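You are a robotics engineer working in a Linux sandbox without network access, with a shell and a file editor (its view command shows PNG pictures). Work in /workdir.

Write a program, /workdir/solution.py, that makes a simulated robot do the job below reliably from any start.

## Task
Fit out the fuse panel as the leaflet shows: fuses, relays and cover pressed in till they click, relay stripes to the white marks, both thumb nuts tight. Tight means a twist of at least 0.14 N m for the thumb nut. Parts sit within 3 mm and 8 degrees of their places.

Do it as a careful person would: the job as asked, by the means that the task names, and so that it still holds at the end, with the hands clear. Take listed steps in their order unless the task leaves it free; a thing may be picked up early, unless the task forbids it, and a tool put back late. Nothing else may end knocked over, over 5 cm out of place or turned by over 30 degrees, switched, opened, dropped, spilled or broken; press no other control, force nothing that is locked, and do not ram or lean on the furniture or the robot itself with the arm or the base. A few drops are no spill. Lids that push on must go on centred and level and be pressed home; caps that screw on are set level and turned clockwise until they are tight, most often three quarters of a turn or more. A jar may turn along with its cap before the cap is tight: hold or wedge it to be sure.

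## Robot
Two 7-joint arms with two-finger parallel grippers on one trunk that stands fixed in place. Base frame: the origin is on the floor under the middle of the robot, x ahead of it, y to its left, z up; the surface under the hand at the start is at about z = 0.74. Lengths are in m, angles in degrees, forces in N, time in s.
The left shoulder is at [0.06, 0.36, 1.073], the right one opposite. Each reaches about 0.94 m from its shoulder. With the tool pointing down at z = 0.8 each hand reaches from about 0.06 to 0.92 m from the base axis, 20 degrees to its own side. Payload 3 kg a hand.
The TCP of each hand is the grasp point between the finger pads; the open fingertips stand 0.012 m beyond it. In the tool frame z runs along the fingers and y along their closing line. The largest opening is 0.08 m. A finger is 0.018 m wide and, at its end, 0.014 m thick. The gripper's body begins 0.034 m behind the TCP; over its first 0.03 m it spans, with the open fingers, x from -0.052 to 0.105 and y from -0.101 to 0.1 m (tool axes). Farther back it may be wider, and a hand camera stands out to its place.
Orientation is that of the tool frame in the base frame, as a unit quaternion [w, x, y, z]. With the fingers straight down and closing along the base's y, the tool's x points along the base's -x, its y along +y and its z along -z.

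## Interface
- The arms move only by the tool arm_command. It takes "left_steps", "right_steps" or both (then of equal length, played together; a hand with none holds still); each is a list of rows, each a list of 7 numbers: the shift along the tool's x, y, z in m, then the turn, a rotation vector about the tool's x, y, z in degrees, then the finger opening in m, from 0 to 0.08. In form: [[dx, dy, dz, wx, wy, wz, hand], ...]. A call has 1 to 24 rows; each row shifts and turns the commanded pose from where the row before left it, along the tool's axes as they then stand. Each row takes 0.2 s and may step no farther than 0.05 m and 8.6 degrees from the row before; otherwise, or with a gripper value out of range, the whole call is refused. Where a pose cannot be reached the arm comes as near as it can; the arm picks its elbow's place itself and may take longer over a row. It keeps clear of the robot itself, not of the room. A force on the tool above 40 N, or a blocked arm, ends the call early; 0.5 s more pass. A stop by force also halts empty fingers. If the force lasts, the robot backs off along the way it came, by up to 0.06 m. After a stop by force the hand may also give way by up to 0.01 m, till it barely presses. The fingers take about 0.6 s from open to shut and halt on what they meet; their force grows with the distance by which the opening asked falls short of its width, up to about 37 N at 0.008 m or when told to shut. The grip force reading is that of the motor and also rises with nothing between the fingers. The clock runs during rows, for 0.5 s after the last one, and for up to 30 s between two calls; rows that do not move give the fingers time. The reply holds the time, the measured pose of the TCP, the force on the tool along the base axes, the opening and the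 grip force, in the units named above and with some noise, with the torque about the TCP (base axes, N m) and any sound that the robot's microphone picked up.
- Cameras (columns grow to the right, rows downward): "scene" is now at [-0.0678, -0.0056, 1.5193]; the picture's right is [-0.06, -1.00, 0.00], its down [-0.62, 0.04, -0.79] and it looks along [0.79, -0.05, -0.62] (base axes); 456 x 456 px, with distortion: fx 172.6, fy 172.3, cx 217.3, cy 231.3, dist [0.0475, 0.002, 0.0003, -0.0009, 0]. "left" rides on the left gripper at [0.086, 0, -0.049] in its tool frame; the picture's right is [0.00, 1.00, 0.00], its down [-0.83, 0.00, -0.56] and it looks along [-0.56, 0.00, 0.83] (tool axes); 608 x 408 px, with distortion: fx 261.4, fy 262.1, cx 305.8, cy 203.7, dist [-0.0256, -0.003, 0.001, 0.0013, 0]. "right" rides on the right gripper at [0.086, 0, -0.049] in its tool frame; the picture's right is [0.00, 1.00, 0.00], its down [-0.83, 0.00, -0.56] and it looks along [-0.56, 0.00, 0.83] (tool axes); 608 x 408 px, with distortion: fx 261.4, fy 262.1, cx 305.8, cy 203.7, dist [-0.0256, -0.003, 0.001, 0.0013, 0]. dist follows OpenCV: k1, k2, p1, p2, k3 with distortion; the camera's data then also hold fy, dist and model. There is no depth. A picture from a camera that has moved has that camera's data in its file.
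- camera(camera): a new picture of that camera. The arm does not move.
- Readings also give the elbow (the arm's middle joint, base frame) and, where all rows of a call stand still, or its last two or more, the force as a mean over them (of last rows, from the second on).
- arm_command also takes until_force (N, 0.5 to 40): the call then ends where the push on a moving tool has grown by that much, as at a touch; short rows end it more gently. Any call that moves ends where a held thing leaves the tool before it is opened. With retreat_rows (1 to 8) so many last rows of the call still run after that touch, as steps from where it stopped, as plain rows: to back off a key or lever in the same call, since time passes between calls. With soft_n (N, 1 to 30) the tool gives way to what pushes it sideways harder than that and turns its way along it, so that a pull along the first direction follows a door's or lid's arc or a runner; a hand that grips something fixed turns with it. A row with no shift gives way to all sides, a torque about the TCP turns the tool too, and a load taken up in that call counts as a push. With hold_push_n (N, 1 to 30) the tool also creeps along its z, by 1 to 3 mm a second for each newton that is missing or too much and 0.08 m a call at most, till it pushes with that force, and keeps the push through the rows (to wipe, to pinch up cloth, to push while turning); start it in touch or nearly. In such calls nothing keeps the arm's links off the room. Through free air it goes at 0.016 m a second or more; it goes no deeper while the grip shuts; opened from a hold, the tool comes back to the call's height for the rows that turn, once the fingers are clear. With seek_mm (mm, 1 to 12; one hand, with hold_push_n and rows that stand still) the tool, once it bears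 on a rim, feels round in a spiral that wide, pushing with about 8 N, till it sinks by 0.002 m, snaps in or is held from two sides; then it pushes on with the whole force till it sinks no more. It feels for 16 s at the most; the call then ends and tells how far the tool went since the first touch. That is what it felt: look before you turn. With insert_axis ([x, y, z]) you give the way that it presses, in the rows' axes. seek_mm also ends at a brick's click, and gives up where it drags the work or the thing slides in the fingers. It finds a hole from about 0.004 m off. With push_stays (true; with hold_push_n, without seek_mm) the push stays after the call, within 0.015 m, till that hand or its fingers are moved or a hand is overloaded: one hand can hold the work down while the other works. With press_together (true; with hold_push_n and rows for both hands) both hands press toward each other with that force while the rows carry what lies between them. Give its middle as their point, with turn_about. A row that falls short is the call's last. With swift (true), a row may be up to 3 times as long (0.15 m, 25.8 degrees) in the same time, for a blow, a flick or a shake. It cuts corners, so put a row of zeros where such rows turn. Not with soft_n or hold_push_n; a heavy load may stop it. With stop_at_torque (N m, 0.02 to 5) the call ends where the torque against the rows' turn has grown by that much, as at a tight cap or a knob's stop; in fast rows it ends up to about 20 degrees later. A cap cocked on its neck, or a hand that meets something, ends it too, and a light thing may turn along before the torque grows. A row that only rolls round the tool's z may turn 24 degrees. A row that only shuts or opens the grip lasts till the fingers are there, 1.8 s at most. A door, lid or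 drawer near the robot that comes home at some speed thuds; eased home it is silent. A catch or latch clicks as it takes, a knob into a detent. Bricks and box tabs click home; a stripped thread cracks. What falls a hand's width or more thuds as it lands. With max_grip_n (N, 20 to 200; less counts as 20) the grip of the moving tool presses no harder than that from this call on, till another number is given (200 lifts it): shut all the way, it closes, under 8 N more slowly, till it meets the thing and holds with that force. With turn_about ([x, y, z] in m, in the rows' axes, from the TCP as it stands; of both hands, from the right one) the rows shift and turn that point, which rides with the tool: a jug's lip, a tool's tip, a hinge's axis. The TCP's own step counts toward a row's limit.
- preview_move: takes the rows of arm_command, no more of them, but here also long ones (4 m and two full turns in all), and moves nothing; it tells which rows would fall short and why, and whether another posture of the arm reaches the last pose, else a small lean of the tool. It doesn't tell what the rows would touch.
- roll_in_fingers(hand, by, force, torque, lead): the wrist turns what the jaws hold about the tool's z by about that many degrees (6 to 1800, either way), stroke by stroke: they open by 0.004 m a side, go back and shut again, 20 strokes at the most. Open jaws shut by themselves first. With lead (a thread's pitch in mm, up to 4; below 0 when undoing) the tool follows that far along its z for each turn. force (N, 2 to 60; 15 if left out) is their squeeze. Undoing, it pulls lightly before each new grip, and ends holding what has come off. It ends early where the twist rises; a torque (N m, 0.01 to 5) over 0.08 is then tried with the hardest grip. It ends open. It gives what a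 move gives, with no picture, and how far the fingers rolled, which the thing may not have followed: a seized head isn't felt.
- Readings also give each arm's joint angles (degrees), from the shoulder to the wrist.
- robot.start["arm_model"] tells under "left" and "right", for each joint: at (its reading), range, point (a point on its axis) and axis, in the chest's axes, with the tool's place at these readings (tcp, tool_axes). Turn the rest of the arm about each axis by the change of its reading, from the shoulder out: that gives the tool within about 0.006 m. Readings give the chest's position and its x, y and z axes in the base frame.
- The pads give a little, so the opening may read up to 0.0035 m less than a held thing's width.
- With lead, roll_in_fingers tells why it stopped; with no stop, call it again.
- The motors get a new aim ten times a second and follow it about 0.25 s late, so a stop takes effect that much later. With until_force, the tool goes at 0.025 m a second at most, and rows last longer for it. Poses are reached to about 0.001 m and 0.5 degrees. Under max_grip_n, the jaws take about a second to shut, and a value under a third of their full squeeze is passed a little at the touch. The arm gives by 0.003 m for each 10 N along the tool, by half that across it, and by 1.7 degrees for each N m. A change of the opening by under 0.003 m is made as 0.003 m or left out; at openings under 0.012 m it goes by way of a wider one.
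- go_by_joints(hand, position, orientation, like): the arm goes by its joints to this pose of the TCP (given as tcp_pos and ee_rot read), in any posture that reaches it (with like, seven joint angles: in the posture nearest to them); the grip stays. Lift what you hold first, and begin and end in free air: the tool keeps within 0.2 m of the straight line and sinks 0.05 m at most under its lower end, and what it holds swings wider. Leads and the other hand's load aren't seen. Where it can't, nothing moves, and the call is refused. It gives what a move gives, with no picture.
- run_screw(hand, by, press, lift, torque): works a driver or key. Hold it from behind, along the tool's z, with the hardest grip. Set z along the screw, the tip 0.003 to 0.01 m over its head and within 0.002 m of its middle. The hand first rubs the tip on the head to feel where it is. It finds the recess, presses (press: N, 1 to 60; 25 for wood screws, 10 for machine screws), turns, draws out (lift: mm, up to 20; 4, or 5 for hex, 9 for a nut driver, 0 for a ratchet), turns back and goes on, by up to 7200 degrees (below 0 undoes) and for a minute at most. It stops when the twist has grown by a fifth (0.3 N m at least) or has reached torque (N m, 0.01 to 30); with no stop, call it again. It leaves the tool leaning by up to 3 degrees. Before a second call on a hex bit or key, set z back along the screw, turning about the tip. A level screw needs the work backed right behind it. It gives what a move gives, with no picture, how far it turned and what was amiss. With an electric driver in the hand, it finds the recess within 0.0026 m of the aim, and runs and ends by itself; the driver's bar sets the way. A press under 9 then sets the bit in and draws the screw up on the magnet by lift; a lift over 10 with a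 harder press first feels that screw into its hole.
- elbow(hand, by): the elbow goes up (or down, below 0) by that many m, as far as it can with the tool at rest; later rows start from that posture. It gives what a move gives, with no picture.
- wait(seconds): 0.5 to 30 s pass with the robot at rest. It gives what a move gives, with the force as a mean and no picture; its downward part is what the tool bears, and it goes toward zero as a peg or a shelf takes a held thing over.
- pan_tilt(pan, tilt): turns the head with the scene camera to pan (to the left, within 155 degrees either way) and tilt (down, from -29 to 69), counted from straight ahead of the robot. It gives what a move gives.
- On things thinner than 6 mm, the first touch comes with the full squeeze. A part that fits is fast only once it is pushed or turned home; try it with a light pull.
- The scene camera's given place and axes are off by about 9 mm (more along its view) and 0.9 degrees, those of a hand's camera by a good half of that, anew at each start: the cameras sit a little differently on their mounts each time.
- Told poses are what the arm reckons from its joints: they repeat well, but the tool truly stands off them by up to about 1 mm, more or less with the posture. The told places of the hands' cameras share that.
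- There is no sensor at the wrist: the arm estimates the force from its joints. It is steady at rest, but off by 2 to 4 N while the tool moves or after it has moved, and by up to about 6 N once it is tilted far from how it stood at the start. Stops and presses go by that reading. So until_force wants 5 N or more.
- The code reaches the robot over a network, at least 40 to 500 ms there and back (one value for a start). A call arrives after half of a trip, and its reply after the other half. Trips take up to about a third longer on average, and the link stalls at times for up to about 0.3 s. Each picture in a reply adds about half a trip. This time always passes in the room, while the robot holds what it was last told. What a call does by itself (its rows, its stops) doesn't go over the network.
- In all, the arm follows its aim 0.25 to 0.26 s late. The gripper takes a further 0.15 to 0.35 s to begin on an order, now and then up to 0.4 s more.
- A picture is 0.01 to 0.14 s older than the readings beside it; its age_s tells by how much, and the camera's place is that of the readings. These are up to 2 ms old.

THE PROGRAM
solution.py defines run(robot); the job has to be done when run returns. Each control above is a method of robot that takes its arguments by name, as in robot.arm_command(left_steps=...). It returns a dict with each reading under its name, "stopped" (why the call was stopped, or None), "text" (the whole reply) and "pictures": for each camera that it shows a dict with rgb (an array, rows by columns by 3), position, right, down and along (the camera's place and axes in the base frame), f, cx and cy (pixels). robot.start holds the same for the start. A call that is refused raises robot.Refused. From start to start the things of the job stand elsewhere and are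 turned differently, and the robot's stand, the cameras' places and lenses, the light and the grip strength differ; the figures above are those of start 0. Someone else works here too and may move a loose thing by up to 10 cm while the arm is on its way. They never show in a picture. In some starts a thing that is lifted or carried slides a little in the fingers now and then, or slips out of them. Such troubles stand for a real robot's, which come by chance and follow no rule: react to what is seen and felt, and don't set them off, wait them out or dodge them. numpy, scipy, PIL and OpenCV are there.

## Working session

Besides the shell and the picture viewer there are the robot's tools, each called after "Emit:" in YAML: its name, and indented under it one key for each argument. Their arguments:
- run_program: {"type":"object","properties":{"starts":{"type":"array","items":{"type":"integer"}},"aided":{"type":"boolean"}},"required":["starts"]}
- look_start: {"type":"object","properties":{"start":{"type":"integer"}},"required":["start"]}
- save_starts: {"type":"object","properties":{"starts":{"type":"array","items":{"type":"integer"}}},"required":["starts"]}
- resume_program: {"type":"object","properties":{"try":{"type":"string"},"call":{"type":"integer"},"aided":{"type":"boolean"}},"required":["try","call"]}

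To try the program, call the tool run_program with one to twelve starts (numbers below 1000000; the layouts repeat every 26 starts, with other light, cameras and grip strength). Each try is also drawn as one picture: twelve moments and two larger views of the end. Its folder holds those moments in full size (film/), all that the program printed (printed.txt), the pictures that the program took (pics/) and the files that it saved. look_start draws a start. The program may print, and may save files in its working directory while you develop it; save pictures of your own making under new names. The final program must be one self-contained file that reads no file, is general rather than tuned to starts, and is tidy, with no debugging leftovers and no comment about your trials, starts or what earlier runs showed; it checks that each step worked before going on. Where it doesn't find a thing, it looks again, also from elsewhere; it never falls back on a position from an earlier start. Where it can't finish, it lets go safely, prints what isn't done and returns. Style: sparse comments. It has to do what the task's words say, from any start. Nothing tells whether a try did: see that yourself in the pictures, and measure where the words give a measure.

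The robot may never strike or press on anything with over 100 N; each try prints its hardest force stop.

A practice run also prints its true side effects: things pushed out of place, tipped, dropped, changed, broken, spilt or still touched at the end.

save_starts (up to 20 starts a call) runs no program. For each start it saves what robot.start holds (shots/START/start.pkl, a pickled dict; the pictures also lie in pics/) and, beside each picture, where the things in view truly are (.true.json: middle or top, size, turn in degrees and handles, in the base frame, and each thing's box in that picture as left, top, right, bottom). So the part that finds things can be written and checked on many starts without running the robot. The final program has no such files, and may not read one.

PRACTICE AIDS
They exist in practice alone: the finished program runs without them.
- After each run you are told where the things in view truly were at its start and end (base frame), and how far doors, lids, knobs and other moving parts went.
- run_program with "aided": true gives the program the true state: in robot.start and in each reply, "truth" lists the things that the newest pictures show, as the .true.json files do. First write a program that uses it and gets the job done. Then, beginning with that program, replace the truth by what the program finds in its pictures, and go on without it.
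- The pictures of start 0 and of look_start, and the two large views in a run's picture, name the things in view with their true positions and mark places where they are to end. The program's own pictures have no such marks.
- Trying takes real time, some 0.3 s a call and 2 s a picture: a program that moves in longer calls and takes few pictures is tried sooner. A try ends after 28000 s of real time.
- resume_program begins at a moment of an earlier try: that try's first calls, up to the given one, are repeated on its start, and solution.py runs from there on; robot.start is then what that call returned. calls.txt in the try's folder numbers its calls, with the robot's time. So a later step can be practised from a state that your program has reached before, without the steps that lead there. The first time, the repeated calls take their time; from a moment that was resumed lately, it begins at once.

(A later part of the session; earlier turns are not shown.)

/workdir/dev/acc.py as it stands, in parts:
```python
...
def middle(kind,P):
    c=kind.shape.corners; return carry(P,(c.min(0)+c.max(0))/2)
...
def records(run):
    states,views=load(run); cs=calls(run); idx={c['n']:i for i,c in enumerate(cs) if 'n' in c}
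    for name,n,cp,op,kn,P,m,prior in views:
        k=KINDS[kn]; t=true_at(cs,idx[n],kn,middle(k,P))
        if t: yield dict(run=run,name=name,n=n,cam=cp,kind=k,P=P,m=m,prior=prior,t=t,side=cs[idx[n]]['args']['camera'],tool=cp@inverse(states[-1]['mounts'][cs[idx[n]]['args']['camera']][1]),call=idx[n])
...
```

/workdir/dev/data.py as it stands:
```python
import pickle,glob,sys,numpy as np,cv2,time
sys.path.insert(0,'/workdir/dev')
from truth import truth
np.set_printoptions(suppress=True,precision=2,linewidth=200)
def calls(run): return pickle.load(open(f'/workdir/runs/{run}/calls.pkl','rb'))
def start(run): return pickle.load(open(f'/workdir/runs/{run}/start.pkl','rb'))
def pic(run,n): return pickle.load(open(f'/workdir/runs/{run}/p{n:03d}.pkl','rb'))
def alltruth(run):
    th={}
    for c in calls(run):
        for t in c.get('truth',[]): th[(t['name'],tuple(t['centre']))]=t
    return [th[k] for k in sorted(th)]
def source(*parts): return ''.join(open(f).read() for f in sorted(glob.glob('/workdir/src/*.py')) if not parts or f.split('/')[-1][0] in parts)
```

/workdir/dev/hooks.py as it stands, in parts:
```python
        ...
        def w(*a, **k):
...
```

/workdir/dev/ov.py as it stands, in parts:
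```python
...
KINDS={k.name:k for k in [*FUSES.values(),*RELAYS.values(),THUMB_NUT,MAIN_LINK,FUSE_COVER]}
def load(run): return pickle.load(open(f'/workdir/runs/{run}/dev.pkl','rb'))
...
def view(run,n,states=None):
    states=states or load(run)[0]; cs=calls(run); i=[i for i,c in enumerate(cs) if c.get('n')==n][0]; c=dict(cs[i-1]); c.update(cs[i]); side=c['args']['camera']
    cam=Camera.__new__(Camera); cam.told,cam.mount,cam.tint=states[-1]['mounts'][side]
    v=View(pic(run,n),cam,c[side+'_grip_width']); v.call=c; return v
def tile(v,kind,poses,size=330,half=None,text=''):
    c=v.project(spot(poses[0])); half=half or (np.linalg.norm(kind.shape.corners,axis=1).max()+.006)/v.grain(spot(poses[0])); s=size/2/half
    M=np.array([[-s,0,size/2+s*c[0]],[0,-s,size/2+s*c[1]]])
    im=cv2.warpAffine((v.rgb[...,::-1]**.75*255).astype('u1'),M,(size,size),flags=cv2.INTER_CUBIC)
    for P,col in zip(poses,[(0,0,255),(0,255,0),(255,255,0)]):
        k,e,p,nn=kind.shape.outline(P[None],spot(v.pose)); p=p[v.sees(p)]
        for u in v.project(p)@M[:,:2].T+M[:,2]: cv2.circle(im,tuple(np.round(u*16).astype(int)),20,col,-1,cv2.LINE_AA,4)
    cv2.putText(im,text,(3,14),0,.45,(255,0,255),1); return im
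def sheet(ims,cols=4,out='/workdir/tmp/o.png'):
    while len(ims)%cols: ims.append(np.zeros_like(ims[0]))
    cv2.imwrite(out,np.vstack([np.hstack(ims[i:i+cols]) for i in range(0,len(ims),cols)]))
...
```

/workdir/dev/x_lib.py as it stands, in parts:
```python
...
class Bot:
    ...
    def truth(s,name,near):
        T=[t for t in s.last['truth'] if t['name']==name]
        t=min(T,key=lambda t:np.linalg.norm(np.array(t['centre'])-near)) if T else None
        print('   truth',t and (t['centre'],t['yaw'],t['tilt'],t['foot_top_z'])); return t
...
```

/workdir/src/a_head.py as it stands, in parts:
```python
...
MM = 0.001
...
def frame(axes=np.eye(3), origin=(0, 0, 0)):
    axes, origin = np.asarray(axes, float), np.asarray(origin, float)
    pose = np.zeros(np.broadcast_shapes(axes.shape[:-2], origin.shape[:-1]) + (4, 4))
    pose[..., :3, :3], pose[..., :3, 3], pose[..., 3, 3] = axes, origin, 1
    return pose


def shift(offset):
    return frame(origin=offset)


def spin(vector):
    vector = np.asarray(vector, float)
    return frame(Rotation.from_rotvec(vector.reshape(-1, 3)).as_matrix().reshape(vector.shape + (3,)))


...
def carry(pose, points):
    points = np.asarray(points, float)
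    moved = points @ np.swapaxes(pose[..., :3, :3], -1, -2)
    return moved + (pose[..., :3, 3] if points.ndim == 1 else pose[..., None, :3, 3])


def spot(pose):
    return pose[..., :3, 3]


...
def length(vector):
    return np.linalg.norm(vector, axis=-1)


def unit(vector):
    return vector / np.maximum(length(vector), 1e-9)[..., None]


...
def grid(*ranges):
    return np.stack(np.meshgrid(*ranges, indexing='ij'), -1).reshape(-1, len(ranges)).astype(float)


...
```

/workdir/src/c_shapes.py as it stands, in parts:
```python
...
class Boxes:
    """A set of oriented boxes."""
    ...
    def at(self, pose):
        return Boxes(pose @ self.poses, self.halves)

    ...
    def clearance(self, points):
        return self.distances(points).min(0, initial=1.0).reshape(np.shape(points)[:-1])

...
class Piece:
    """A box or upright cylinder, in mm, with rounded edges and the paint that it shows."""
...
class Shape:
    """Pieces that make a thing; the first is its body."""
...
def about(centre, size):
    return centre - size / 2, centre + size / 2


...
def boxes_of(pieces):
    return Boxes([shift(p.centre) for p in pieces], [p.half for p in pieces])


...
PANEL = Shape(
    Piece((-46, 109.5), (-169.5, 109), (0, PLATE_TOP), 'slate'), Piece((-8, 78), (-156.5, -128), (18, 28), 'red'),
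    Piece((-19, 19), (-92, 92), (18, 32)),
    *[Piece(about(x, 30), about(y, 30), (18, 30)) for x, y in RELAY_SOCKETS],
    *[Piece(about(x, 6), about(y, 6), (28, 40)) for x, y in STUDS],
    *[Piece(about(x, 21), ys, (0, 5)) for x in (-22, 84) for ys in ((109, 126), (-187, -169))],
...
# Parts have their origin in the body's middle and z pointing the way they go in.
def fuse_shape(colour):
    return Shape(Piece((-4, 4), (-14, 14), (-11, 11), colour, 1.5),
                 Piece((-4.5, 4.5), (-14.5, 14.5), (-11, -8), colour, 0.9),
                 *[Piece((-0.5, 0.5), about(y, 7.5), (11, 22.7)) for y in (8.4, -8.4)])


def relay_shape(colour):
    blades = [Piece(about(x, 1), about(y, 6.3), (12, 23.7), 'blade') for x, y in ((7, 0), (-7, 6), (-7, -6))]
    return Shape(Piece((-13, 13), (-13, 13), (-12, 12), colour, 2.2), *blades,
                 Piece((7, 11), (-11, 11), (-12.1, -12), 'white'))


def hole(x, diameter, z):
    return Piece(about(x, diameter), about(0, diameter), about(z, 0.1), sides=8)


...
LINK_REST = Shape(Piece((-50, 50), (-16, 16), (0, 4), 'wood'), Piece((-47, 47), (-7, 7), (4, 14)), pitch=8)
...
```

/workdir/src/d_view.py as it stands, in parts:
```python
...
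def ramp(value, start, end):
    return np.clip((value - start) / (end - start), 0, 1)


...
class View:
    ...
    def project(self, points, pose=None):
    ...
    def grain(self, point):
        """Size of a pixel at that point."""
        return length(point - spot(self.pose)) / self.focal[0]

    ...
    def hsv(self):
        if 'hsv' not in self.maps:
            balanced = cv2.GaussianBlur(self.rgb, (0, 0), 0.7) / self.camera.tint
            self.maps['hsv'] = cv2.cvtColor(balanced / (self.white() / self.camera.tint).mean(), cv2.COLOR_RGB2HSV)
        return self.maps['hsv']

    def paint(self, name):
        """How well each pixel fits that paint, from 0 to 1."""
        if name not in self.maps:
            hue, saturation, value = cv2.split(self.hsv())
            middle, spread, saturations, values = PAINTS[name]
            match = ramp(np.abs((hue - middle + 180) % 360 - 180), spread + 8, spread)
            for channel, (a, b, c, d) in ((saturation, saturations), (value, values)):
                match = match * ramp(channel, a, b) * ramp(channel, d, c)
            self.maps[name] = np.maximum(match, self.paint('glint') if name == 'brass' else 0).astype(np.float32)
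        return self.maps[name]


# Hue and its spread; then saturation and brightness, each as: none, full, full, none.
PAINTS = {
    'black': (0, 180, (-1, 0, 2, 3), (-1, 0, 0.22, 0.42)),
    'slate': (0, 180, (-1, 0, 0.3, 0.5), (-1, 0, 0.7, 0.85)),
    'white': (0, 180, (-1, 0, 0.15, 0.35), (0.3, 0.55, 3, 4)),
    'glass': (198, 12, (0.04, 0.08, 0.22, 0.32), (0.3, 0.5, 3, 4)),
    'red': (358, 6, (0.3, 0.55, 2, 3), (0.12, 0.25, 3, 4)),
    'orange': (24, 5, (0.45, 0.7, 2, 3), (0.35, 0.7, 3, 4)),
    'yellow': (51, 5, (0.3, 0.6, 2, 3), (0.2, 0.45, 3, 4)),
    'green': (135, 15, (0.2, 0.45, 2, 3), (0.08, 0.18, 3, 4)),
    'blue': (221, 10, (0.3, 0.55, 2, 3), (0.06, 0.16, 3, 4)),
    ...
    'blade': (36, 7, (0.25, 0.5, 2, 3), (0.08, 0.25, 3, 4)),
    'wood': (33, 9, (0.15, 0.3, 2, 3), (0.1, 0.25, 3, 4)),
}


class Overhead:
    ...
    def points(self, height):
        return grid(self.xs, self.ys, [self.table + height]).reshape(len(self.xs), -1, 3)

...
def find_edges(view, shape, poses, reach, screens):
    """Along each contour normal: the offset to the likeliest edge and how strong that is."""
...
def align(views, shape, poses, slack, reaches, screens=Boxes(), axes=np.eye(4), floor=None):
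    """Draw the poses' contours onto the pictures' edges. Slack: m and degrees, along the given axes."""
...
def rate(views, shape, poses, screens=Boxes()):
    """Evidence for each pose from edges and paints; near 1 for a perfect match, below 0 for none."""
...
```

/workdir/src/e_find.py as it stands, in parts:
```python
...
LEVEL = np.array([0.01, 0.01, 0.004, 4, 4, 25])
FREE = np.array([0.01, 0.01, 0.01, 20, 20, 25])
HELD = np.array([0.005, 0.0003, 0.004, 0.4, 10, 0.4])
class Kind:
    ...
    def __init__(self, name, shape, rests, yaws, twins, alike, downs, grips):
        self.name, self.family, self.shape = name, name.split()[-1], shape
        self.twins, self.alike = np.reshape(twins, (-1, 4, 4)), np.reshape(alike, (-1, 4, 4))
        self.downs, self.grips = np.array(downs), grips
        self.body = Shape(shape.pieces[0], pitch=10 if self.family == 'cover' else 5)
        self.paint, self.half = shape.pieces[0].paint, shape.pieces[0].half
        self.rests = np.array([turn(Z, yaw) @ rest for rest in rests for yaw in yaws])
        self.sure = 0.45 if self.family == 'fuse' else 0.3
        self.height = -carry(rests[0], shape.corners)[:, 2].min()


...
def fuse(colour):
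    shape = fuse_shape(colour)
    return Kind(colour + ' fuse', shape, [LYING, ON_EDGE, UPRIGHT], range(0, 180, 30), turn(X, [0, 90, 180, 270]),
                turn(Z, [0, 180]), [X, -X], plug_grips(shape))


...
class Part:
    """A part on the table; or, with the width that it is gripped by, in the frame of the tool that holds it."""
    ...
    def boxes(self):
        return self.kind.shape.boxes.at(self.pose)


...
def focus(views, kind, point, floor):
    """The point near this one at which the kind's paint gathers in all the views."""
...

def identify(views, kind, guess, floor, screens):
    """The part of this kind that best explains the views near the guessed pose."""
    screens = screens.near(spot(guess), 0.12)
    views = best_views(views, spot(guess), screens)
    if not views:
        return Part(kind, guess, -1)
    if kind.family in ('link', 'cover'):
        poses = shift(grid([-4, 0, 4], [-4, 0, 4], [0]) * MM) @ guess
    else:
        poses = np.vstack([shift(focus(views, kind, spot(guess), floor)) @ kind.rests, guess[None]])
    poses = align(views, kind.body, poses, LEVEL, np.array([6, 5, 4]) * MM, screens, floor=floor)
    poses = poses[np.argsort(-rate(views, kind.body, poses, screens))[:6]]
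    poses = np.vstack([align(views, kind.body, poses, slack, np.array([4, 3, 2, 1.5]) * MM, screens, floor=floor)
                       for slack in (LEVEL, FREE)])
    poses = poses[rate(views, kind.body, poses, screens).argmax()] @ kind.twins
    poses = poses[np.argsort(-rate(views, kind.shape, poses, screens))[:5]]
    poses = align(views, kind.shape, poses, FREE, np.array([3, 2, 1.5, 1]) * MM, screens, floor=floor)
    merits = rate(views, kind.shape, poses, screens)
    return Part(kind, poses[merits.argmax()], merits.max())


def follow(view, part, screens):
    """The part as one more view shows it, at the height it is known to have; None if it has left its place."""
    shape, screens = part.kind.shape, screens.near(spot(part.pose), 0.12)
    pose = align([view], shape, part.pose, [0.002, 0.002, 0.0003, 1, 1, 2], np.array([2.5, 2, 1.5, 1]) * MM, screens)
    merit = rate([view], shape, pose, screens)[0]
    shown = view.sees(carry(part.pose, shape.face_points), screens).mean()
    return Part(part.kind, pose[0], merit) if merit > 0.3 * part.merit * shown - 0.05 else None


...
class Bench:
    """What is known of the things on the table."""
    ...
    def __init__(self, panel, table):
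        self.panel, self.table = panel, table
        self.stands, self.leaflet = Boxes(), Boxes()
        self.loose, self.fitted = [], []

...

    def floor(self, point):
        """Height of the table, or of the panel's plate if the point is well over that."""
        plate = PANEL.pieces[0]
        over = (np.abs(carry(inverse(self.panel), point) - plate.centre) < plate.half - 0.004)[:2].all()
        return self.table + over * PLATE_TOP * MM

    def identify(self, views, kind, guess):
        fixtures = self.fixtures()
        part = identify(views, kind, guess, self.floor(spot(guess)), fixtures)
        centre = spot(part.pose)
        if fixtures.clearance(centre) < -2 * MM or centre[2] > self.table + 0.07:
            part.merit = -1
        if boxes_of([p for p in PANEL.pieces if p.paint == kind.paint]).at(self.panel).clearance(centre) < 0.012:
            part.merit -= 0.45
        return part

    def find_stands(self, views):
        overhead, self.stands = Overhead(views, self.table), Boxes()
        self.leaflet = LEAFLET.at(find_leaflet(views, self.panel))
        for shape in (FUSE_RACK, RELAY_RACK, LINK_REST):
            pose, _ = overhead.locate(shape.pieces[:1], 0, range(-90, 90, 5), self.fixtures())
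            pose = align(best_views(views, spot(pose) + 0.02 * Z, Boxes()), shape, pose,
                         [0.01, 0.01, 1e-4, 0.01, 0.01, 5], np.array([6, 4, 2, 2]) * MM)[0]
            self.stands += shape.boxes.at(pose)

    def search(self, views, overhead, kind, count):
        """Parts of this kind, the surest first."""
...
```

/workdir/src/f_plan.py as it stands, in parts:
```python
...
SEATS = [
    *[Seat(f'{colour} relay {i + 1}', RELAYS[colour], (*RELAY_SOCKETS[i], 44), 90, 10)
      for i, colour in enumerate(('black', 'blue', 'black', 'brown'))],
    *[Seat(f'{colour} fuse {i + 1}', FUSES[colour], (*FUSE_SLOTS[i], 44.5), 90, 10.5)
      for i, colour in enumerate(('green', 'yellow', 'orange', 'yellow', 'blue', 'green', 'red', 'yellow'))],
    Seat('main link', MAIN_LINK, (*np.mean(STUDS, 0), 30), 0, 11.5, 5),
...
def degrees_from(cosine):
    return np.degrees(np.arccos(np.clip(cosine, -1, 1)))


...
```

View /workdir/tmp/o.png

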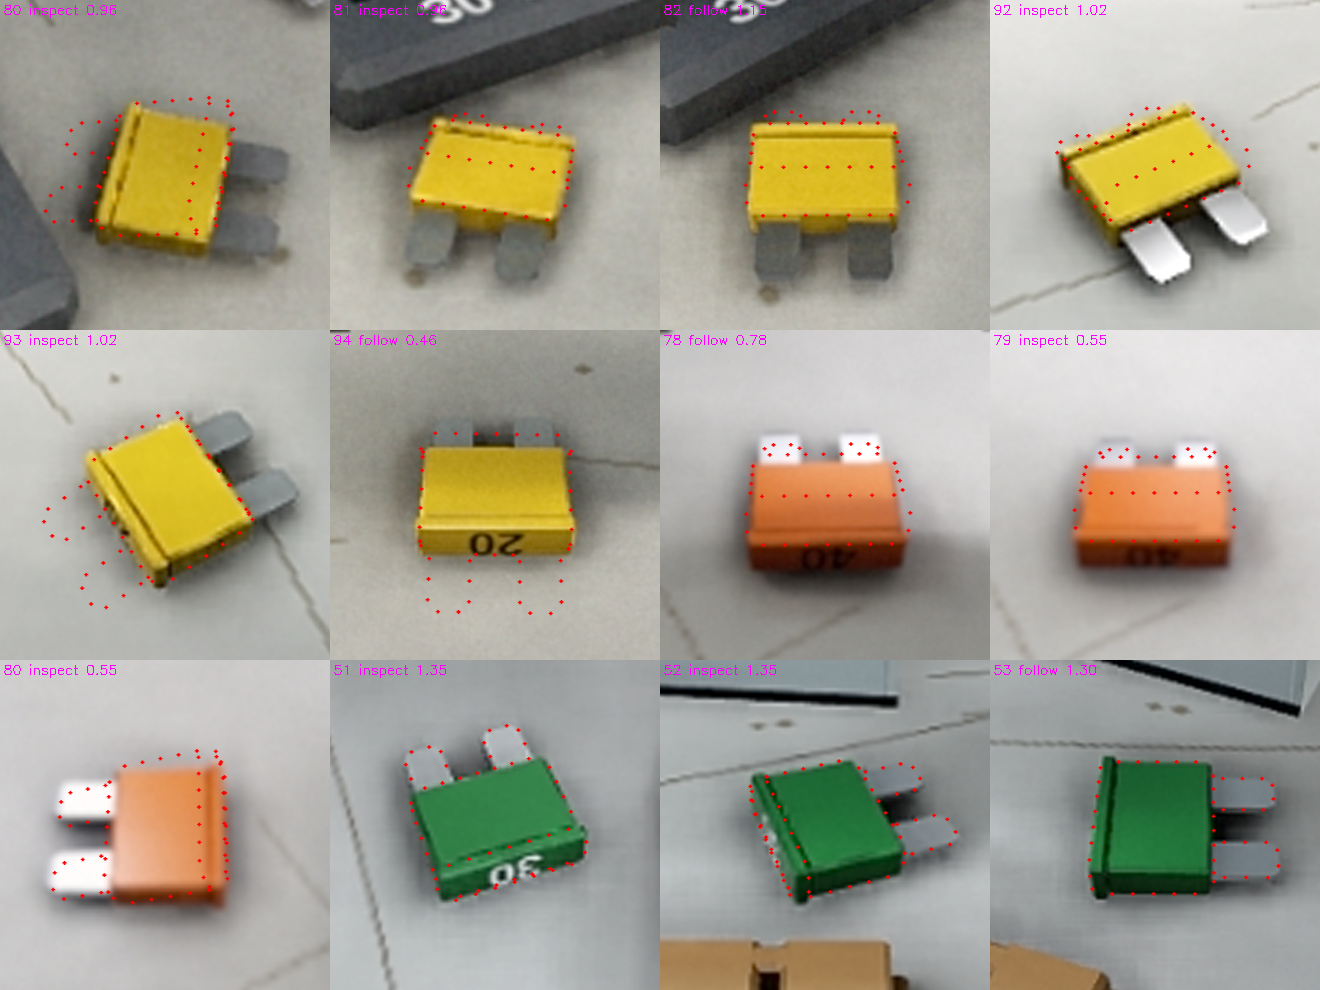

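```bash
cd /workdir/dev; cat > pmap.py <<'E'
from ov import *
ims=[]; run=sys.argv[1]
for a in sys.argv[2:]:
    if ':' in a: run,a=a.split(':')
    states,views=load(run)
    for name,n,cp,op,kn,P,m,prior in views:
        if n==int(a):
            v=view(run,n,states); k=KINDS[kn]; t=[tile(v,k,[P],size=220)]
            h,s,val=cv2.split(v.hsv()); rgb=v.rgb
            for im in (v.paint(k.paint),np.clip((((h-PAINTS[k.paint][0]+180)%360-180)+20)/40,0,1),s,np.clip(val/1.2,0,1)):
                v.rgb=np.dstack([im**(1/.75)]*3); t.append(tile(v,k,[P],size=220))
            ims+=t
sheet(ims,5)
E
python3 pmap.py 016_start0 80 92 36 016_start3:78 35
```

```text
(no output)
```

View /workdir/tmp/o.png

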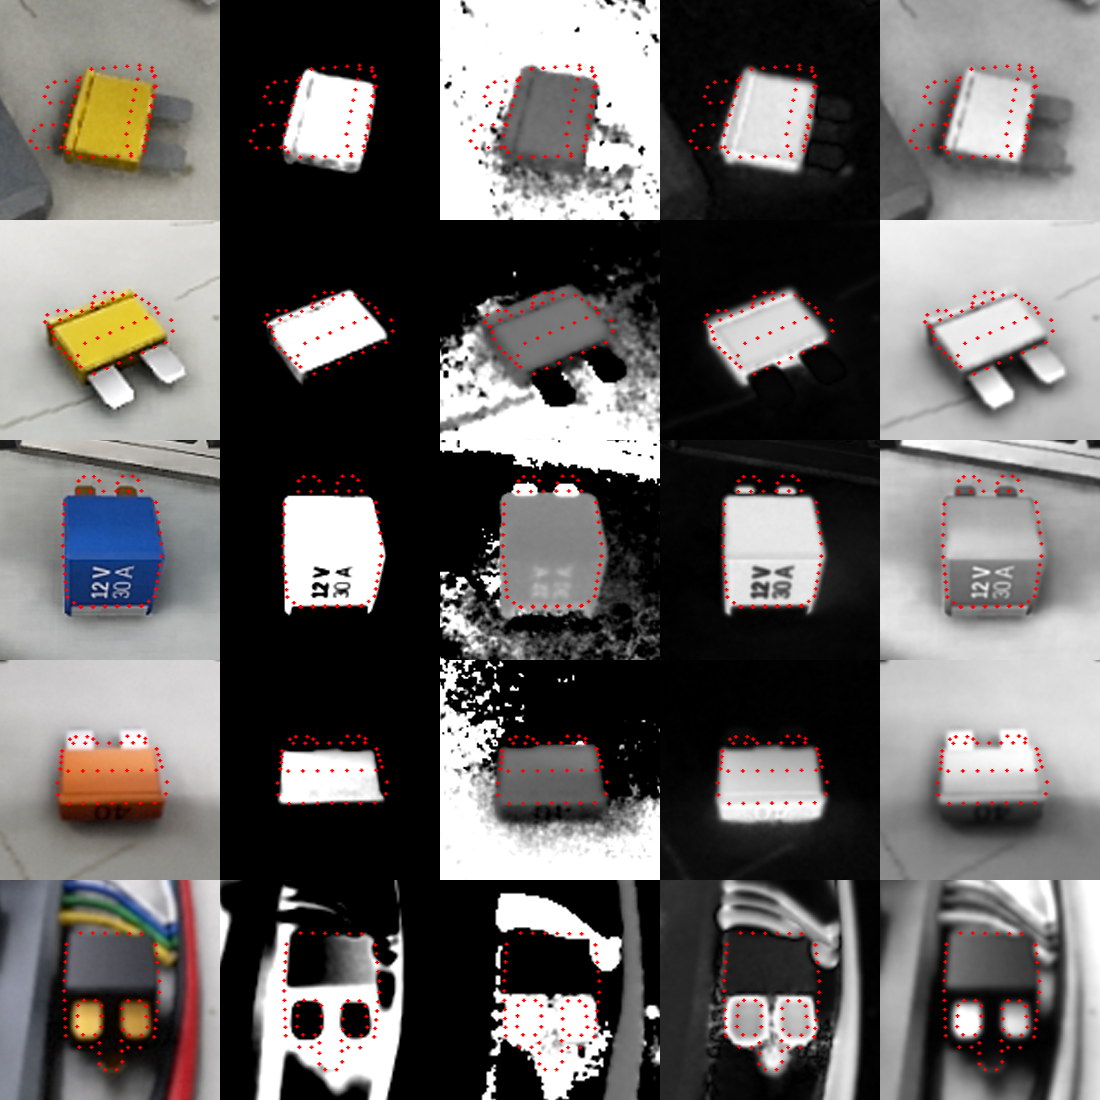

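```bash
cd /workdir/dev; python3 - <<'E'
from acc import *
rs=[r for run in ('016_start0','016_start3') for r in records(run) if r['name']=='find_held']
print([(r['run'][-1],r['n'],r['kind'].name[:8],round(r['prior'][2,2],1)) for r in rs])
ims=[]
for run,n in [('016_start0',37),('016_start0',38),('016_start0',64),('016_start0',65),('016_start0',76),('016_start0',77)]:
    for r in rs:
        if r['run']==run and r['n']==n: ims.append(tile(view(run,n),r['kind'],[r['P']],size=460,half=52,text=str(n)))
sheet(ims,3)
E
```

```text
[('0', 15, 'black re', np.float64(0.0)), ('0', 19, 'black re', np.float64(0.0)), ('0', 20, 'black re', np.float64(1.0)), ('0', 21, 'black re', np.float64(1.0)), ('0', 25, 'black re', np.float64(0.0)), ('0', 26, 'black re', np.float64(1.0)), ('0', 27, 'black re', np.float64(1.0)), ('0', 31, 'black re', np.float64(-0.0)), ('0', 32, 'black re', np.float64(1.0)), ('0', 33, 'black re', np.float64(1.0)), ('0', 40, 'blue rel', np.float64(0.0)), ('0', 41, 'blue rel', np.float64(1.0)), ('0', 42, 'blue rel', np.float64(1.0)), ('0', 43, 'blue rel', np.float64(1.0)), ('0', 44, 'blue rel', np.float64(1.0)), ('0', 45, 'blue rel', np.float64(1.0)), ('0', 46, 'blue rel', np.float64(1.0)), ('0', 47, 'blue rel', np.float64(1.0)), ('0', 51, 'blue rel', np.float64(0.0)), ('0', 52, 'blue rel', np.float64(1.0)), ('0', 53, 'blue rel', np.float64(1.0)), ('0', 57, 'black re', np.float64(0.0)), ('0', 58, 'black re', np.float64(1.0)), ('0', 59, 'black re', np.float64(1.0)), ('0', 60, 'black re', np.float64(1.0)), ('0', 67, 'brown re', np.float64(-0.1)), ('0', 68, 'brown re', np.float64(1.0)), ('0', 69, 'brown re', np.float64(1.0)), ('0', 70, 'brown re', np.float64(1.0)), ('0', 71, 'brown re', np.float64(1.0)), ('0', 72, 'brown re', np.float64(1.0)), ('0', 76, 'green fu', np.float64(0.0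)), ('0', 77, 'green fu', np.float64(1.0)), ('0', 78, 'green fu', np.float64(1.0)), ('0', 79, 'green fu', np.float64(1.0)), ('0', 101, 'yellow f', np.float64(-0.0)), ('0', 102, 'yellow f', np.float64(1.0)), ('0', 103, 'yellow f', np.float64(1.0)), ('0', 113, 'orange f', np.float64(-0.0)), ('0', 114, 'orange f', np.float64(1.0)), ('0', 115, 'orange f', np.float64(1.0)), ('0', 119, 'yellow f', np.float64(-0.1)), ('0', 120, 'yellow f', np.float64(1.0)), ('0', 121, 'yellow f', np.float64(1.0)), ('0', 125, 'blue fus', np.float64(0.0)), ('0', 126, 'blue fus', np.float64(1.0)), ('0', 127, 'blue fus', np.float64(1.0)), ('0', 131, 'green fu', np.float64(-0.0)), ('0', 132, 'green fu', np.float64(1.0)), ('0', 133, 'green fu', np.float64(1.0)), ('0', 137, 'red fuse', np.float64(0.0)), ('0', 138, 'red fuse', np.float64(1.0)), ('0', 139, 'red fuse', np.float64(1.0)), ('0', 140, 'red fuse', np.float64(1.0)), ('0', 147, 'yellow f', np.float64(-0.0)), ('0', 148, 'yellow f', np.float64(1.0)), ('0', 149, 'yellow f', np.float64(1.0)), ('0', 153, 'copper l', np.float64(1.0)), ('3', 15, 'black re', np.float64(0.0)), ('3', 16, 'black re', np.float64(1.0)), ('3', 17, 'black re', np.float64(1.0)), ('3', 21, 'blue rel', np.float64(-0.0)), ('3', 22, 'blue rel', np.float64(1.0)), ('3', 23, 'blue rel', np.float64(1.0)), ('3', 24, 'blue rel', np.float64(1.0)), ('3', 25, 'blue rel', np.float64(1.0)), ('3', 26, 'blue rel', np.float64(1.0)), ('3', 27, 'blue rel', np.float64(1.0)), ('3', 28, 'blue rel', np.float64(1.0)), ('3', 32, 'blue rel', np.float64(-0.0)), ('3', 33, 'blue rel', np.float64(1.0)), ('3', 34, 'blue rel', np.float64(1.0)), ('3', 41, 'black re', np.float64(0.0)), ('3', 42, 'black re', np.float64(1.0)), ('3', 43, 'black re', np.float64(1.0)), ('3', 47, 'brown re', np.float64(-0.0)), ('3',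 48, 'brown re', np.float64(1.0)), ('3', 49, 'brown re', np.float64(1.0)), ('3', 50, 'brown re', np.float64(1.0)), ('3', 60, 'green fu', np.float64(0.0)), ('3', 61, 'green fu', np.float64(1.0)), ('3', 62, 'green fu', np.float64(1.0)), ('3', 63, 'green fu', np.float64(1.0)), ('3', 67, 'yellow f', np.float64(-0.0)), ('3', 68, 'yellow f', np.float64(1.0)), ('3', 69, 'yellow f', np.float64(1.0))]
```

View /workdir/tmp/o.png

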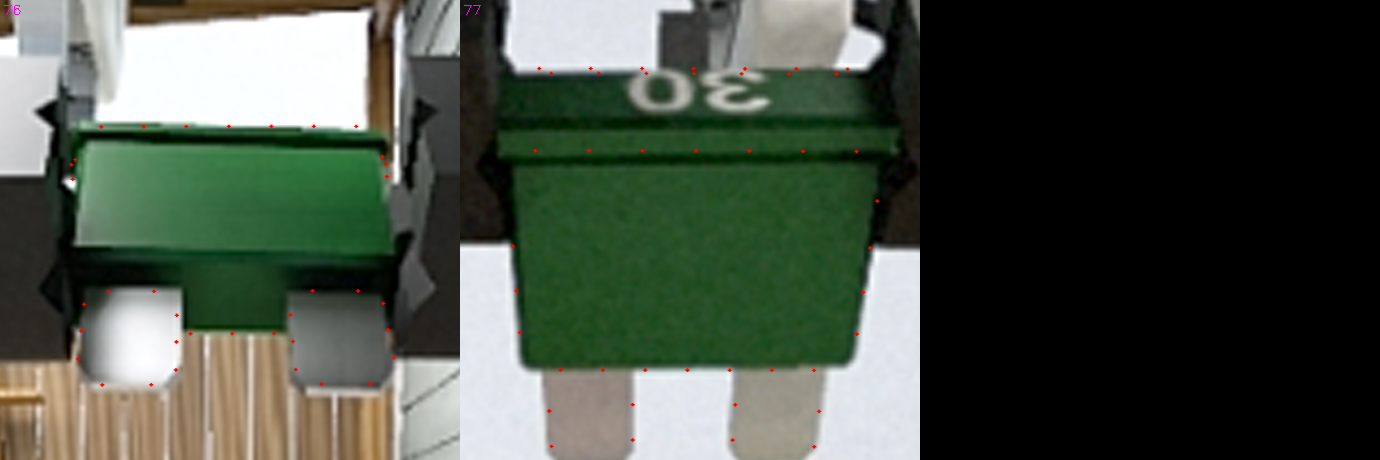

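```bash
cd /workdir/dev; cat > dims.py <<'E'
from acc import *
fam=sys.argv[1]
rs=[r for run in sys.argv[2:] for r in records(run) if r['name']=='find_held' and r['kind'].family==fam]
seen=set(); keep=[]
for r in rs:
    key=(r['run'],r['kind'].name,round(r['prior'][2,2]),round(r['tool'][2,2],1),r['n']//4)
    if key not in seen: seen.add(key); keep.append(r); r['v']=view(r['run'],r['n'])
rs=keep; print(len(rs))
def make(p,colour):
    if fam=='relay':
        r,hz,bl,bx,by,bw,s0,s1,sw=p
        return Shape(Piece((-13,13),(-13,13),(-hz,hz),colour,r),*[Piece(about(x,1),about(y,bw),(hz,hz+bl),'blade') for x,y in((bx,0),(-bx,by),(-bx,-by))],Piece((s0,s1),(-sw,sw),(-hz-.35,-hz-.3),'white'),pitch=2.5)
    r,lr,lh,by,bw,bl,t,hz=p
    return Shape(Piece((-t,t),(-14,14),(-hz,hz),colour,r),Piece((-4.5,4.5),(-14.5,14.5),(-hz,-hz+lh),colour,lr),*[Piece((-.5,.5),about(y,bw),(hz,hz+bl)) for y in(by,-by)],pitch=2.5)
p=np.array([2.2,12,11.7,7,6,6.3,7,11,11] if fam=='relay' else [1.5,.9,3,8.4,7.5,11.7,4,11.])
def ev(p):
    sh={}; num=den=0; es=[]
    for r in rs:
        k=r['kind']; s=sh.get(k.paint) or sh.setdefault(k.paint,make(p,k.paint)); v=r['v']
        P=align([v],s,r['P'],HELD*[1,3,1,3,1,3],np.array([1.2,1,.7,.7])*MM,Boxes(),v.tool)
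        kk,e,pts,n,off,st=find_edges(v,s,P,.8*MM,Boxes()); w=s.size[e]*st**2
        num+=(w/(1+(off/(.25*MM))**2)).sum(); den+=w.sum()
        c=s.corners; es.append(r['tool'][:3,:3].T@(carry(P[0],(c.min(0)+c.max(0))/2)-r['t']['centre'])*1e3)
    return num/den,np.array(es)
best,es=ev(p); print(best,es.mean(0),es.std(0))
for step in(.5,.25,.12):
    for i in range(len(p)):
        for sg in(1,-1):
            for _ in range(4):
                q=p.copy(); q[i]+=sg*step
                if q.min()<0: break
                f,e=ev(q)
                if f>best+5e-4: best,es,p=f,e,q
                else: break
    print(p,round(best,3),es.mean(0),es.std(0),flush=True)
E
(OMP_NUM_THREADS=1 python3 dims.py relay 016_start0 016_start3 > ../tmp/d1 2>&1 & OMP_NUM_THREADS=1 python3 dims.py fuse 016_start0 016_start3 > ../tmp/d2 2>&1; wait); cat ../tmp/d1 ../tmp/d2
```

```text
42
0.72366455642008 [ 1.58 -0.28 -0.79] [1.34 0.77 1.16]
[ 1.2 12.  11.7  6.5  6.5  6.3  6.5 11.  11. ] 0.787 [ 0.53 -0.31 -0.17] [1.32 0.74 1.1 ]
[ 1.45 12.25 11.95  6.75  6.5   6.3   6.5  11.   11.25] 0.819 [ 0.22 -0.31  0.18] [1.24 0.74 1.09]
[ 1.21 12.25 11.95  6.75  6.38  6.3   6.5  11.   11.25] 0.823 [-0.   -0.31  0.31] [1.25 0.74 1.06]
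31
0.685421815430874 [ 0.74 -0.25 -0.35] [0.88 0.71 1.11]
[ 1.5  2.4  3.   8.4  8.  11.7  4.  11. ] 0.758 [ 0.65 -0.26 -0.47] [0.82 0.71 1.02]
[ 1.5   2.65  3.25  8.4   8.   11.7   4.   11.  ] 0.76 [ 0.67 -0.26 -0.52] [0.83 0.71 1.03]
[ 1.5   2.65  3.25  8.28  7.88 11.58  3.88 11.  ] 0.767 [ 1.15 -0.23 -0.85] [0.84 0.71 1.04]
```

```bash
cd /workdir; python3 - <<'E'
s=open('src/c_shapes.py').read()
old=s[s.index('def fuse_shape'):s.index('def hole(')]
new='''def fuse_shape(colour):
    shape = Shape(Piece((-4, 4), (-14, 14), (-11, 11), colour, 1.4),
                  Piece((-4.5, 4.5), (-14.5, 14.5), (-11, -8), colour, 0.9),
                  *[Piece((-0.5, 0.5), about(y, 8), (11, 22.8)) for y in (8.4, -8.4)])
    shape.size *= (shape.owner != 1) | (shape.points[:, 2] < -9.2 * MM)
    return shape


def relay_shape(colour):
    blades = [Piece(about(x, 1), about(y, 6.3), (12, 24), 'blade') for x, y in ((6.7, 0), (-6.7, 6.4), (-6.7, -6.4))]
    return Shape(Piece((-13, 13), (-13, 13), (-12.1, 12.1), colour, 1.2), *blades,
                 Piece((6.5, 11), (-11, 11), (-12.45, -12.4), 'white'))


'''
open('src/c_shapes.py','w').write(s.replace(old,new))
E
cd dev; cat > idt.py <<'E'
"""idt.py runs... : re-run identify on all logged inspections"""
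from acc import *
def bench_at(run,call):
    st=load(run)[0]; d=[s for s in st if s['call']<=call][-1]; b=Bench(d['panel'],d['panel'][2,3]); b.stands=Boxes(*d['stands']); b.leaflet=Boxes(*d['leaflet'])
    b.fitted=[Part(s.kind,b.panel@s.pose) for s in SEATS[:16-d['todo']]]; return b
def cases(runs):
    for run in runs:
        rs=[r for r in records(run) if r['name']=='inspect']
        for a,c in zip(rs,rs[1:]):
            if a['P'] is c['P']: c['views']=[view(run,a['n']),view(run,c['n'])]; c['b']=bench_at(run,c['call']); yield c
def errors(r,part):
    k,P,t=r['kind'],part.pose,r['t']; e=(middle(k,P)-t['centre'])*1e3; tilt=degrees_from(-P[2,2])-t['tilt']; return e,tilt
if __name__=='__main__':
    A=collections.defaultdict(list); bad=[]
    for r in cases(sys.argv[1:]):
        t0=time.process_time(); part=r['b'].identify(r['views'],r['kind'],r['prior']); e,tilt=errors(r,part)
        A[r['kind'].family].append([*e,tilt,part.merit,time.process_time()-t0])
        if np.linalg.norm(e)>2.5 or abs(tilt)>4: print(r['run'],r['n'],r['kind'].name,e.round(1),round(tilt),'true tilt',r['t']['tilt'],'m%.2f'%part.merit); bad+=[tile(v,r['kind'],[part.pose],size=220,text=r['run'][4:]+f' {r["n"]}') for v in r['views']]
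    for f,a in A.items(): a=np.array(a); print(f,len(a),a.mean(0),a.std(0),'min merit %.2f'%a[:,4].min())
    if bad: sheet(bad[:30],6)
E
cat > dbg.py <<'E'
from idt import *
for r in cases(['016_start3']):
    if r['n']==80:
        k=r['kind']; views=r['views']; fl=r['b'].table; sc=Boxes()
        def show(t,ps,sh): print(t,[(round(degrees_from(-p[2,2])),round((p[2,3]-fl)*1e3,1),round(float(m),2)) for p,m in zip(ps,rate(views,sh,ps,sc))][:8])
        poses=np.vstack([shift(focus(views,k,spot(r['prior']),fl))@k.rests,r['prior'][None]]); show('start',poses,k.body)
        poses=align(views,k.body,poses,LEVEL,np.array([6,5,4])*MM,sc,floor=fl); poses=poses[np.argsort(-rate(views,k.body,poses,sc))[:6]]; show('lvl',poses,k.body)
        for sl in(LEVEL,FREE):
            p=align(views,k.body,poses,sl,np.array([4,3,2,1.5])*MM,sc,floor=fl); show('2',p,k.body)
E
python3 dbg.py | sed 's/np.float64//g'
```

```text
start [(90, (4.5), 0.15), (90, (4.5), 0.05), (90, (4.5), -0.05), (90, (4.5), -0.12), (90, (4.5), -0.0), (90, (4.5), 0.06), (90, (4.5), -0.32), (90, (4.5), -0.17)]
lvl [(84, (8.9), 0.3), (103, (6.8), 0.24), (103, (7.1), 0.24), (81, (6.3), 0.17), (14, (11.2), 0.13), (91, (6.3), 0.02)]
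2 [(82, (8.3), 0.3), (107, (7.6), 0.29), (108, (7.4), 0.31), (79, (7.9), 0.28), (15, (11.9), 0.14), (90, (7.2), 0.05)]
2 [(82, (8.1), 0.3), (113, (7.2), 0.36), (113, (7.1), 0.39), (70, (7.5), 0.32), (15, (11.9), 0.14), (94, (8.0), 0.09)]
```

```bash
cd /workdir/dev; python3 - <<'E'
from acc import *
D=collections.defaultdict(list)
for run in('016_start0','016_start3'):
    for r in records(run):
        if r['kind'].paint in('orange','yellow','red','copper','brown') :
            v=view(run,r['n']); c=v.project(spot(r['P'])); R=int(.02/v.grain(spot(r['P']))); x,y=c.astype(int)
            h=v.hsv()[max(y-R,0):y+R,max(x-R,0):x+R]; m=cv2.erode((h[...,1]>.4).astype('u1'),np.ones((3,3)))>0
            if r['name']!='find_held': D[r['kind'].paint].append(h[m])
for p,a in D.items():
    a=np.vstack(a); print(p)
    for lo,hi in((0,.1),(.1,.2),(.2,.35),(.35,.5),(.5,.7),(.7,.9),(.9,2)):
        s=a[(a[:,2]>lo)&(a[:,2]<=hi)]
        if len(s)>50: print('  v',lo,len(s),'hue',np.percentile((s[:,0]+90)%360-90,[5,50,95]).round(),'sat',np.percentile(s[:,1],[5,50]))
import collections
T=collections.defaultdict(list)
for s in range(26):
    for t in truth(s):
        f=t['name'].split()[-1]
        if f in('fuse','relay','nut','link','cover'): T[f].append((t['tilt'],round(t['foot_top_z'][0]-.74,3)))
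for f in T: print(f,sorted(collections.Counter((round(a/3)*3,round(b*500)*2) for a,b in T[f]).items()))
E
```

```text
brown
  v 0 979 hue [ 6. 16. 23.] sat [0.63 0.83]
  v 0.1 3836 hue [14. 19. 27.] sat [0.68 0.81]
  v 0.2 6439 hue [20. 22. 34.] sat [0.63 0.76]
  v 0.35 6634 hue [19. 21. 35.] sat [0.58 0.68]
  v 0.5 2658 hue [16. 20. 36.] sat [0.42 0.5 ]
  v 0.7 183 hue [35. 37. 41.] sat [0.56 0.75]
  v 0.9 208 hue [38. 43. 54.] sat [0.44 0.62]
yellow
  v 0 303 hue [ -5.  34. 209.] sat [0.64 0.88]
  v 0.1 798 hue [ -1.  38. 158.] sat [0.67 0.89]
  v 0.2 2179 hue [ 2. 43. 46.] sat [0.73 0.91]
  v 0.35 1926 hue [37. 44. 47.] sat [0.71 0.9 ]
  v 0.5 3117 hue [41. 44. 47.] sat [0.71 0.88]
  v 0.7 5035 hue [44. 46. 48.] sat [0.67 0.84]
  v 0.9 34126 hue [47. 49. 51.] sat [0.66 0.87]
orange
  v 0 621 hue [ 3.  8. 23.] sat [0.65 0.88]
  v 0.1 2887 hue [ 6.  9. 12.] sat [0.7  0.91]
  v 0.2 5572 hue [10. 14. 31.] sat [0.63 0.93]
  v 0.35 3322 hue [15. 17. 31.] sat [0.55 0.91]
  v 0.5 3165 hue [17. 19. 20.] sat [0.71 0.9 ]
  v 0.7 7074 hue [18. 19. 21.] sat [0.69 0.86]
  v 0.9 32932 hue [19. 22. 23.] sat [0.57 0.77]
red
  v 0.1 56 hue [-2.  1.  4.] sat [0.75 0.88]
  v 0.2 222 hue [-4. -0.  3.] sat [0.79 0.93]
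  v 0.35 238 hue [-2. -0.  1.] sat [0.78 0.9 ]
  v 0.5 1410 hue [-2. -1.  0.] sat [0.77 0.94]
  v 0.7 2376 hue [-3. -2. -1.] sat [0.75 0.89]
copper
  v 0 176 hue [-9. -5. -0.] sat [0.74 0.82]
  v 0.1 2321 hue [-3. -0. 20.] sat [0.79 0.91]
  v 0.2 4649 hue [-2.  0. 30.] sat [0.67 0.92]
  v 0.35 9256 hue [-2.  5. 20.] sat [0.66 0.84]
  v 0.5 30394 hue [ 0. 20. 20.] sat [0.74 0.85]
  v 0.7 7762 hue [ 0. 18. 21.] sat [0.62 0.81]
  v 0.9 22657 hue [18. 21. 38.] sat [0.47 0.7 ]
relay [((81, -2), 1), ((90, 0), 94), ((90, 8), 3), ((99, 0), 2), ((102, 0), 1), ((108, 0), 1), ((111, 0), 1), ((180, 0), 1)]
fuse [((0, 4), 2), ((66, -4), 2), ((69, -4), 1), ((72, -4), 1), ((75, -4), 1), ((78, -4), 1), ((81, -4), 1), ((84, -2), 2), ((87, 0), 180), ((90, 0), 5), ((90, 8), 1), ((93, 0), 2), ((96, 0), 1), ((99, 0), 2), ((102, 0), 2), ((105, 0), 1), ((108, 0), 1), ((111, 0), 2)]
link [((0, 14), 26)]
cover [((0, 0), 26)]
nut [((0, 0), 52)]
```

```bash
cd /workdir; python3 - <<'E'
s=open('src/d_view.py').read()
old=s[s.index("            middle, spread, saturations, values = PAINTS[name]"):s.index("        return self.maps[name]\n\n\n# Hue")]
new='''            middle, spread, saturations, values = PAINTS[name]
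            match = ramp(np.abs((hue - middle + 180) % 360 - 180), spread + 8, spread)
            for channel, (a, b, c, d) in ((saturation, saturations), (value, values)):
                match = match * ramp(channel, a, b) * ramp(channel, d, c)
            self.maps[name] = np.maximum(match, self.paint(ALSO[name]) if name in ALSO else 0).astype(np.float32)
'''
s=s.replace(old,new)
s=s.replace("""    'orange': (24, 5, (0.45, 0.7, 2, 3), (0.35, 0.7, 3, 4)),
    'yellow': (51, 5, (0.3, 0.6, 2, 3), (0.2, 0.45, 3, 4)),
""","""    'orange': (23, 5, (0.35, 0.6, 2, 3), (0.35, 0.7, 3, 4)),
    'shaded orange': (13, 7, (0.5, 0.7, 2, 3), (0.03, 0.08, 0.7, 0.9)),
    'yellow': (51, 5, (0.3, 0.6, 2, 3), (0.2, 0.45, 3, 4)),
    'shaded yellow': (43, 5, (0.55, 0.75, 2, 3), (0.04, 0.12, 0.7, 0.9)),
""")
s=s.replace("""(0.1, 0.25, 3, 4)),
}
""","""(0.1, 0.25, 3, 4)),
}
ALSO = {'shaded orange': 'orange', 'shaded yellow': 'yellow', 'brass': 'glint'}
""")
open('src/d_view.py','w').write(s)
s=open('src/e_find.py').read()
s=s.replace("self.paint, self.half = shape.pieces[0].paint, shape.pieces[0].half","self.paint, self.half = shape.pieces[0].paint.split()[-1], shape.pieces[0].half")
s=s.replace("    shape = fuse_shape(colour)\n","    shape = fuse_shape('shaded ' + colour if 'shaded ' + colour in PAINTS else colour)\n")
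s=s.replace("FREE = np.array","RESTING = np.array([0.01, 0.01, 0.0003, 0.2, 0.2, 25])\nFREE = np.array")
old=s[s.index("    poses = np.vstack([align(views, kind.body, poses, slack"):s.index("def follow(")]
new='''    flat = refine(views, kind, poses, RESTING, screens, floor)
    leaning = refine(views, kind, poses, FREE, screens, floor)
    propped = screens.clearance(carry(leaning.pose, kind.shape.points)).min() < 3 * MM
    leaning.merit -= 0.08 if propped else 0.25
    return max(flat, leaning, key=lambda part: part.merit)


'''
s=s.replace(old,new)
s=s.replace('''def identify(views, kind, guess, floor, screens):''','''def laid_flat(poses, shape, floor):
    """The poses tipped onto their lowest face and set on the floor."""
    axes = poses[np.arange(len(poses)), :3, np.abs(poses[:, 2, :3]).argmax(1)]
    lean = np.cross(axes * np.sign(axes[:, 2:]), Z)
    poses = frame((spin(unit(lean) * np.arcsin(length(lean))[:, None]) @ poses)[:, :3, :3], spot(poses))
    return shift((floor - carry(poses, shape.corners)[..., 2].min(1))[:, None] * Z) @ poses


def refine(views, kind, poses, slack, screens, floor):
    """Fit the body, then choose between the turns that leave it looking alike and fit the whole."""
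    def fitted(shape, poses, reaches, count):
        if slack is RESTING:
            poses = laid_flat(poses, shape, floor)
        poses = poses[np.argsort(-rate(views, shape, poses, screens))[:count]]
        poses = align(views, shape, poses, slack, np.array(reaches) * MM, screens, floor=floor)
        merits = rate(views, shape, poses, screens)
        return Part(kind, poses[merits.argmax()], merits.max())

    return fitted(kind.shape, fitted(kind.body, poses, [5, 4, 3, 2, 1.5], 6).pose @ kind.twins, [3, 2, 1.5, 1], 5)


def identify(views, kind, guess, floor, screens):''')
s=s.replace('''        poses = shift(grid([-4, 0, 4], [-4, 0, 4], [0]) * MM) @ guess
''','''        poses = shift(grid([-4, 0, 4], [-4, 0, 4], [0]) * MM) @ guess
        floor = min(floor + kind.ledges, key=lambda level: abs(level + kind.height - spot(guess)[2]))
''') if 0 else s
old=s[s.index("    def floor(self, point):"):s.index("    def identify(self, views, kind, guess):")]
new='''    def floor(self, point):
        """Height of the table, or of the top of the panel or link rest if the point is well over that."""
        ledges = boxes_of(PANEL.pieces[:2]).at(self.panel) + self.rest
        over = (np.abs(carry(ledges.back, point)) < ledges.halves[:, 0] - 0.004)[:, :2].all(1)
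        return (spot(ledges.poses)[over, 2] + ledges.halves[over, 0, 2]).max(initial=self.table)

'''
s=s.replace(old,new)
s=s.replace("self.stands, self.leaflet = Boxes(), Boxes()","self.stands, self.rest, self.leaflet = Boxes(), Boxes(), Boxes()")
s=s.replace("            self.stands += shape.boxes.at(pose)\n","            self.stands += shape.boxes.at(pose)\n        self.rest = LINK_REST.boxes.at(pose)\n")
open('src/e_find.py','w').write(s)
E
cd dev; sed -i "s/b.stands=Boxes(\*d\['stands'\]);/b.stands=Boxes(*d['stands']); b.rest=Boxes(b.stands.poses[-2:],b.stands.halves[-2:]);/" idt.py; python3 idt.py 016_start0 016_start3; cat find_test.py
```

```text
016_start0 129 green fuse [10.4 -7.8 -0.3] 2 true tilt 88 m0.69
016_start0 173 copper link [ 0.5 -0.1  1.7] 7 true tilt 0 m0.59
016_start0 176 copper link [0.6 0.1 1.1] 7 true tilt 0 m0.27
016_start0 197 copper link [ 0.4 -0.2  1.7] 7 true tilt 0 m0.64
016_start0 214 copper link [-0.1  0.   1.5] 7 true tilt 0 m0.54
016_start0 237 copper link [-0.3 -0.1  1.9] 7 true tilt 0 m0.60
016_start0 258 copper link [-0.3 -0.   1.4] 7 true tilt 0 m0.53
016_start0 275 copper link [0.5 0.3 1.7] 7 true tilt 0 m0.56
016_start0 298 copper link [-0.1 -0.4  1.7] 7 true tilt 0 m0.62
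016_start0 319 copper link [0.1 0.3 1.7] 7 true tilt 0 m0.59
relay 16 [-0.5  -0.52 -0.24  0.01  0.92  0.25] [0.51 0.59 0.31 0.02 0.22 0.02] min merit 0.34
fuse 31 [ 0.31 -0.39  0.07  1.91  1.2   0.15] [1.92 1.71 0.42 0.37 0.17 0.01] min merit 0.69
link 10 [ 0.19 -0.02  1.46  6.28  0.54  0.2 ] [0.36 0.2  0.42 2.09 0.1  0.02] min merit 0.27
from calib_test import *
exec(source('e'))
WANT=[RELAYS[c] for c in('black','blue','black','brown')]+[FUSES[c] for c in 'green yellow orange yellow blue green red yellow'.split()]+[MAIN_LINK,THUMB_NUT,THUMB_NUT,FUSE_COVER]
def centre(p):
    c=p.kind.shape.corners; return carry(p.pose,(c.min(0)+c.max(0))/2)
def draw(v,items,scale=2,crop=None):
    im=cv2.resize((v.rgb*255).astype('u1')[...,::-1],None,fx=scale,fy=scale,interpolation=cv2.INTER_CUBIC)
    for sh,P in items:
        k,e,p,n=sh.outline(P[None],spot(v.pose)); p=p[v.frames(p)]
        for u in (v.project(p)+.5)*scale-.5: cv2.circle(im,tuple(np.round(u).astype(int)),1,(255,0,255),-1)
    if crop is not None:
        c,half=crop; u=(v.project(c)+.5)*scale; h=half/v.grain(c)*scale
        im=cv2.resize(cv2.getRectSubPix(im,(int(2*h),int(2*h)),tuple(map(float,u))),(200,200))
    return im[::-1,::-1].copy()
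def stock(s,run='013'):
    views,panel=cached(f'{run}_start{s}'); views=[v for v in views if v.n%8<6]
    b=Bench(panel,panel[2,3]); b.find_stands(views); b.take_stock(views,WANT); return b,views
if __name__=='__main__':
  for s in map(int,sys.argv[1:]):
    t=time.time(); T=truth(s); b,views=stock(s); row=[]; used=set(); lo=9
    for p in b.loose:
        c=[t for t in T if t['name']==p.kind.name]
        tt=min(c,key=lambda t:length(t['centre']-centre(p))) if c else None; d=length(tt['centre']-centre(p))*1e3 if c else 999
        if d<15: used.add(id(tt))
        if d>3 and not 11<d<15 or p.merit<.6: row.append(f"{p.kind.name} {p.merit:.2f} d{d:.1f} {np.round(centre(p)*1e3)}")
    row+=[f"MISSED {t['name']} {t['centre']}" for t in T if id(t) not in used]
    L=b.leaflet.poses[1]
    print(s,len(b.loose),len(T),f'{time.time()-t:.0f}s','leaf',np.round(carry(L,[0,0,0])[:2]*1e3),round(heading(L[:3,0]),1),' | '.join(row))
```

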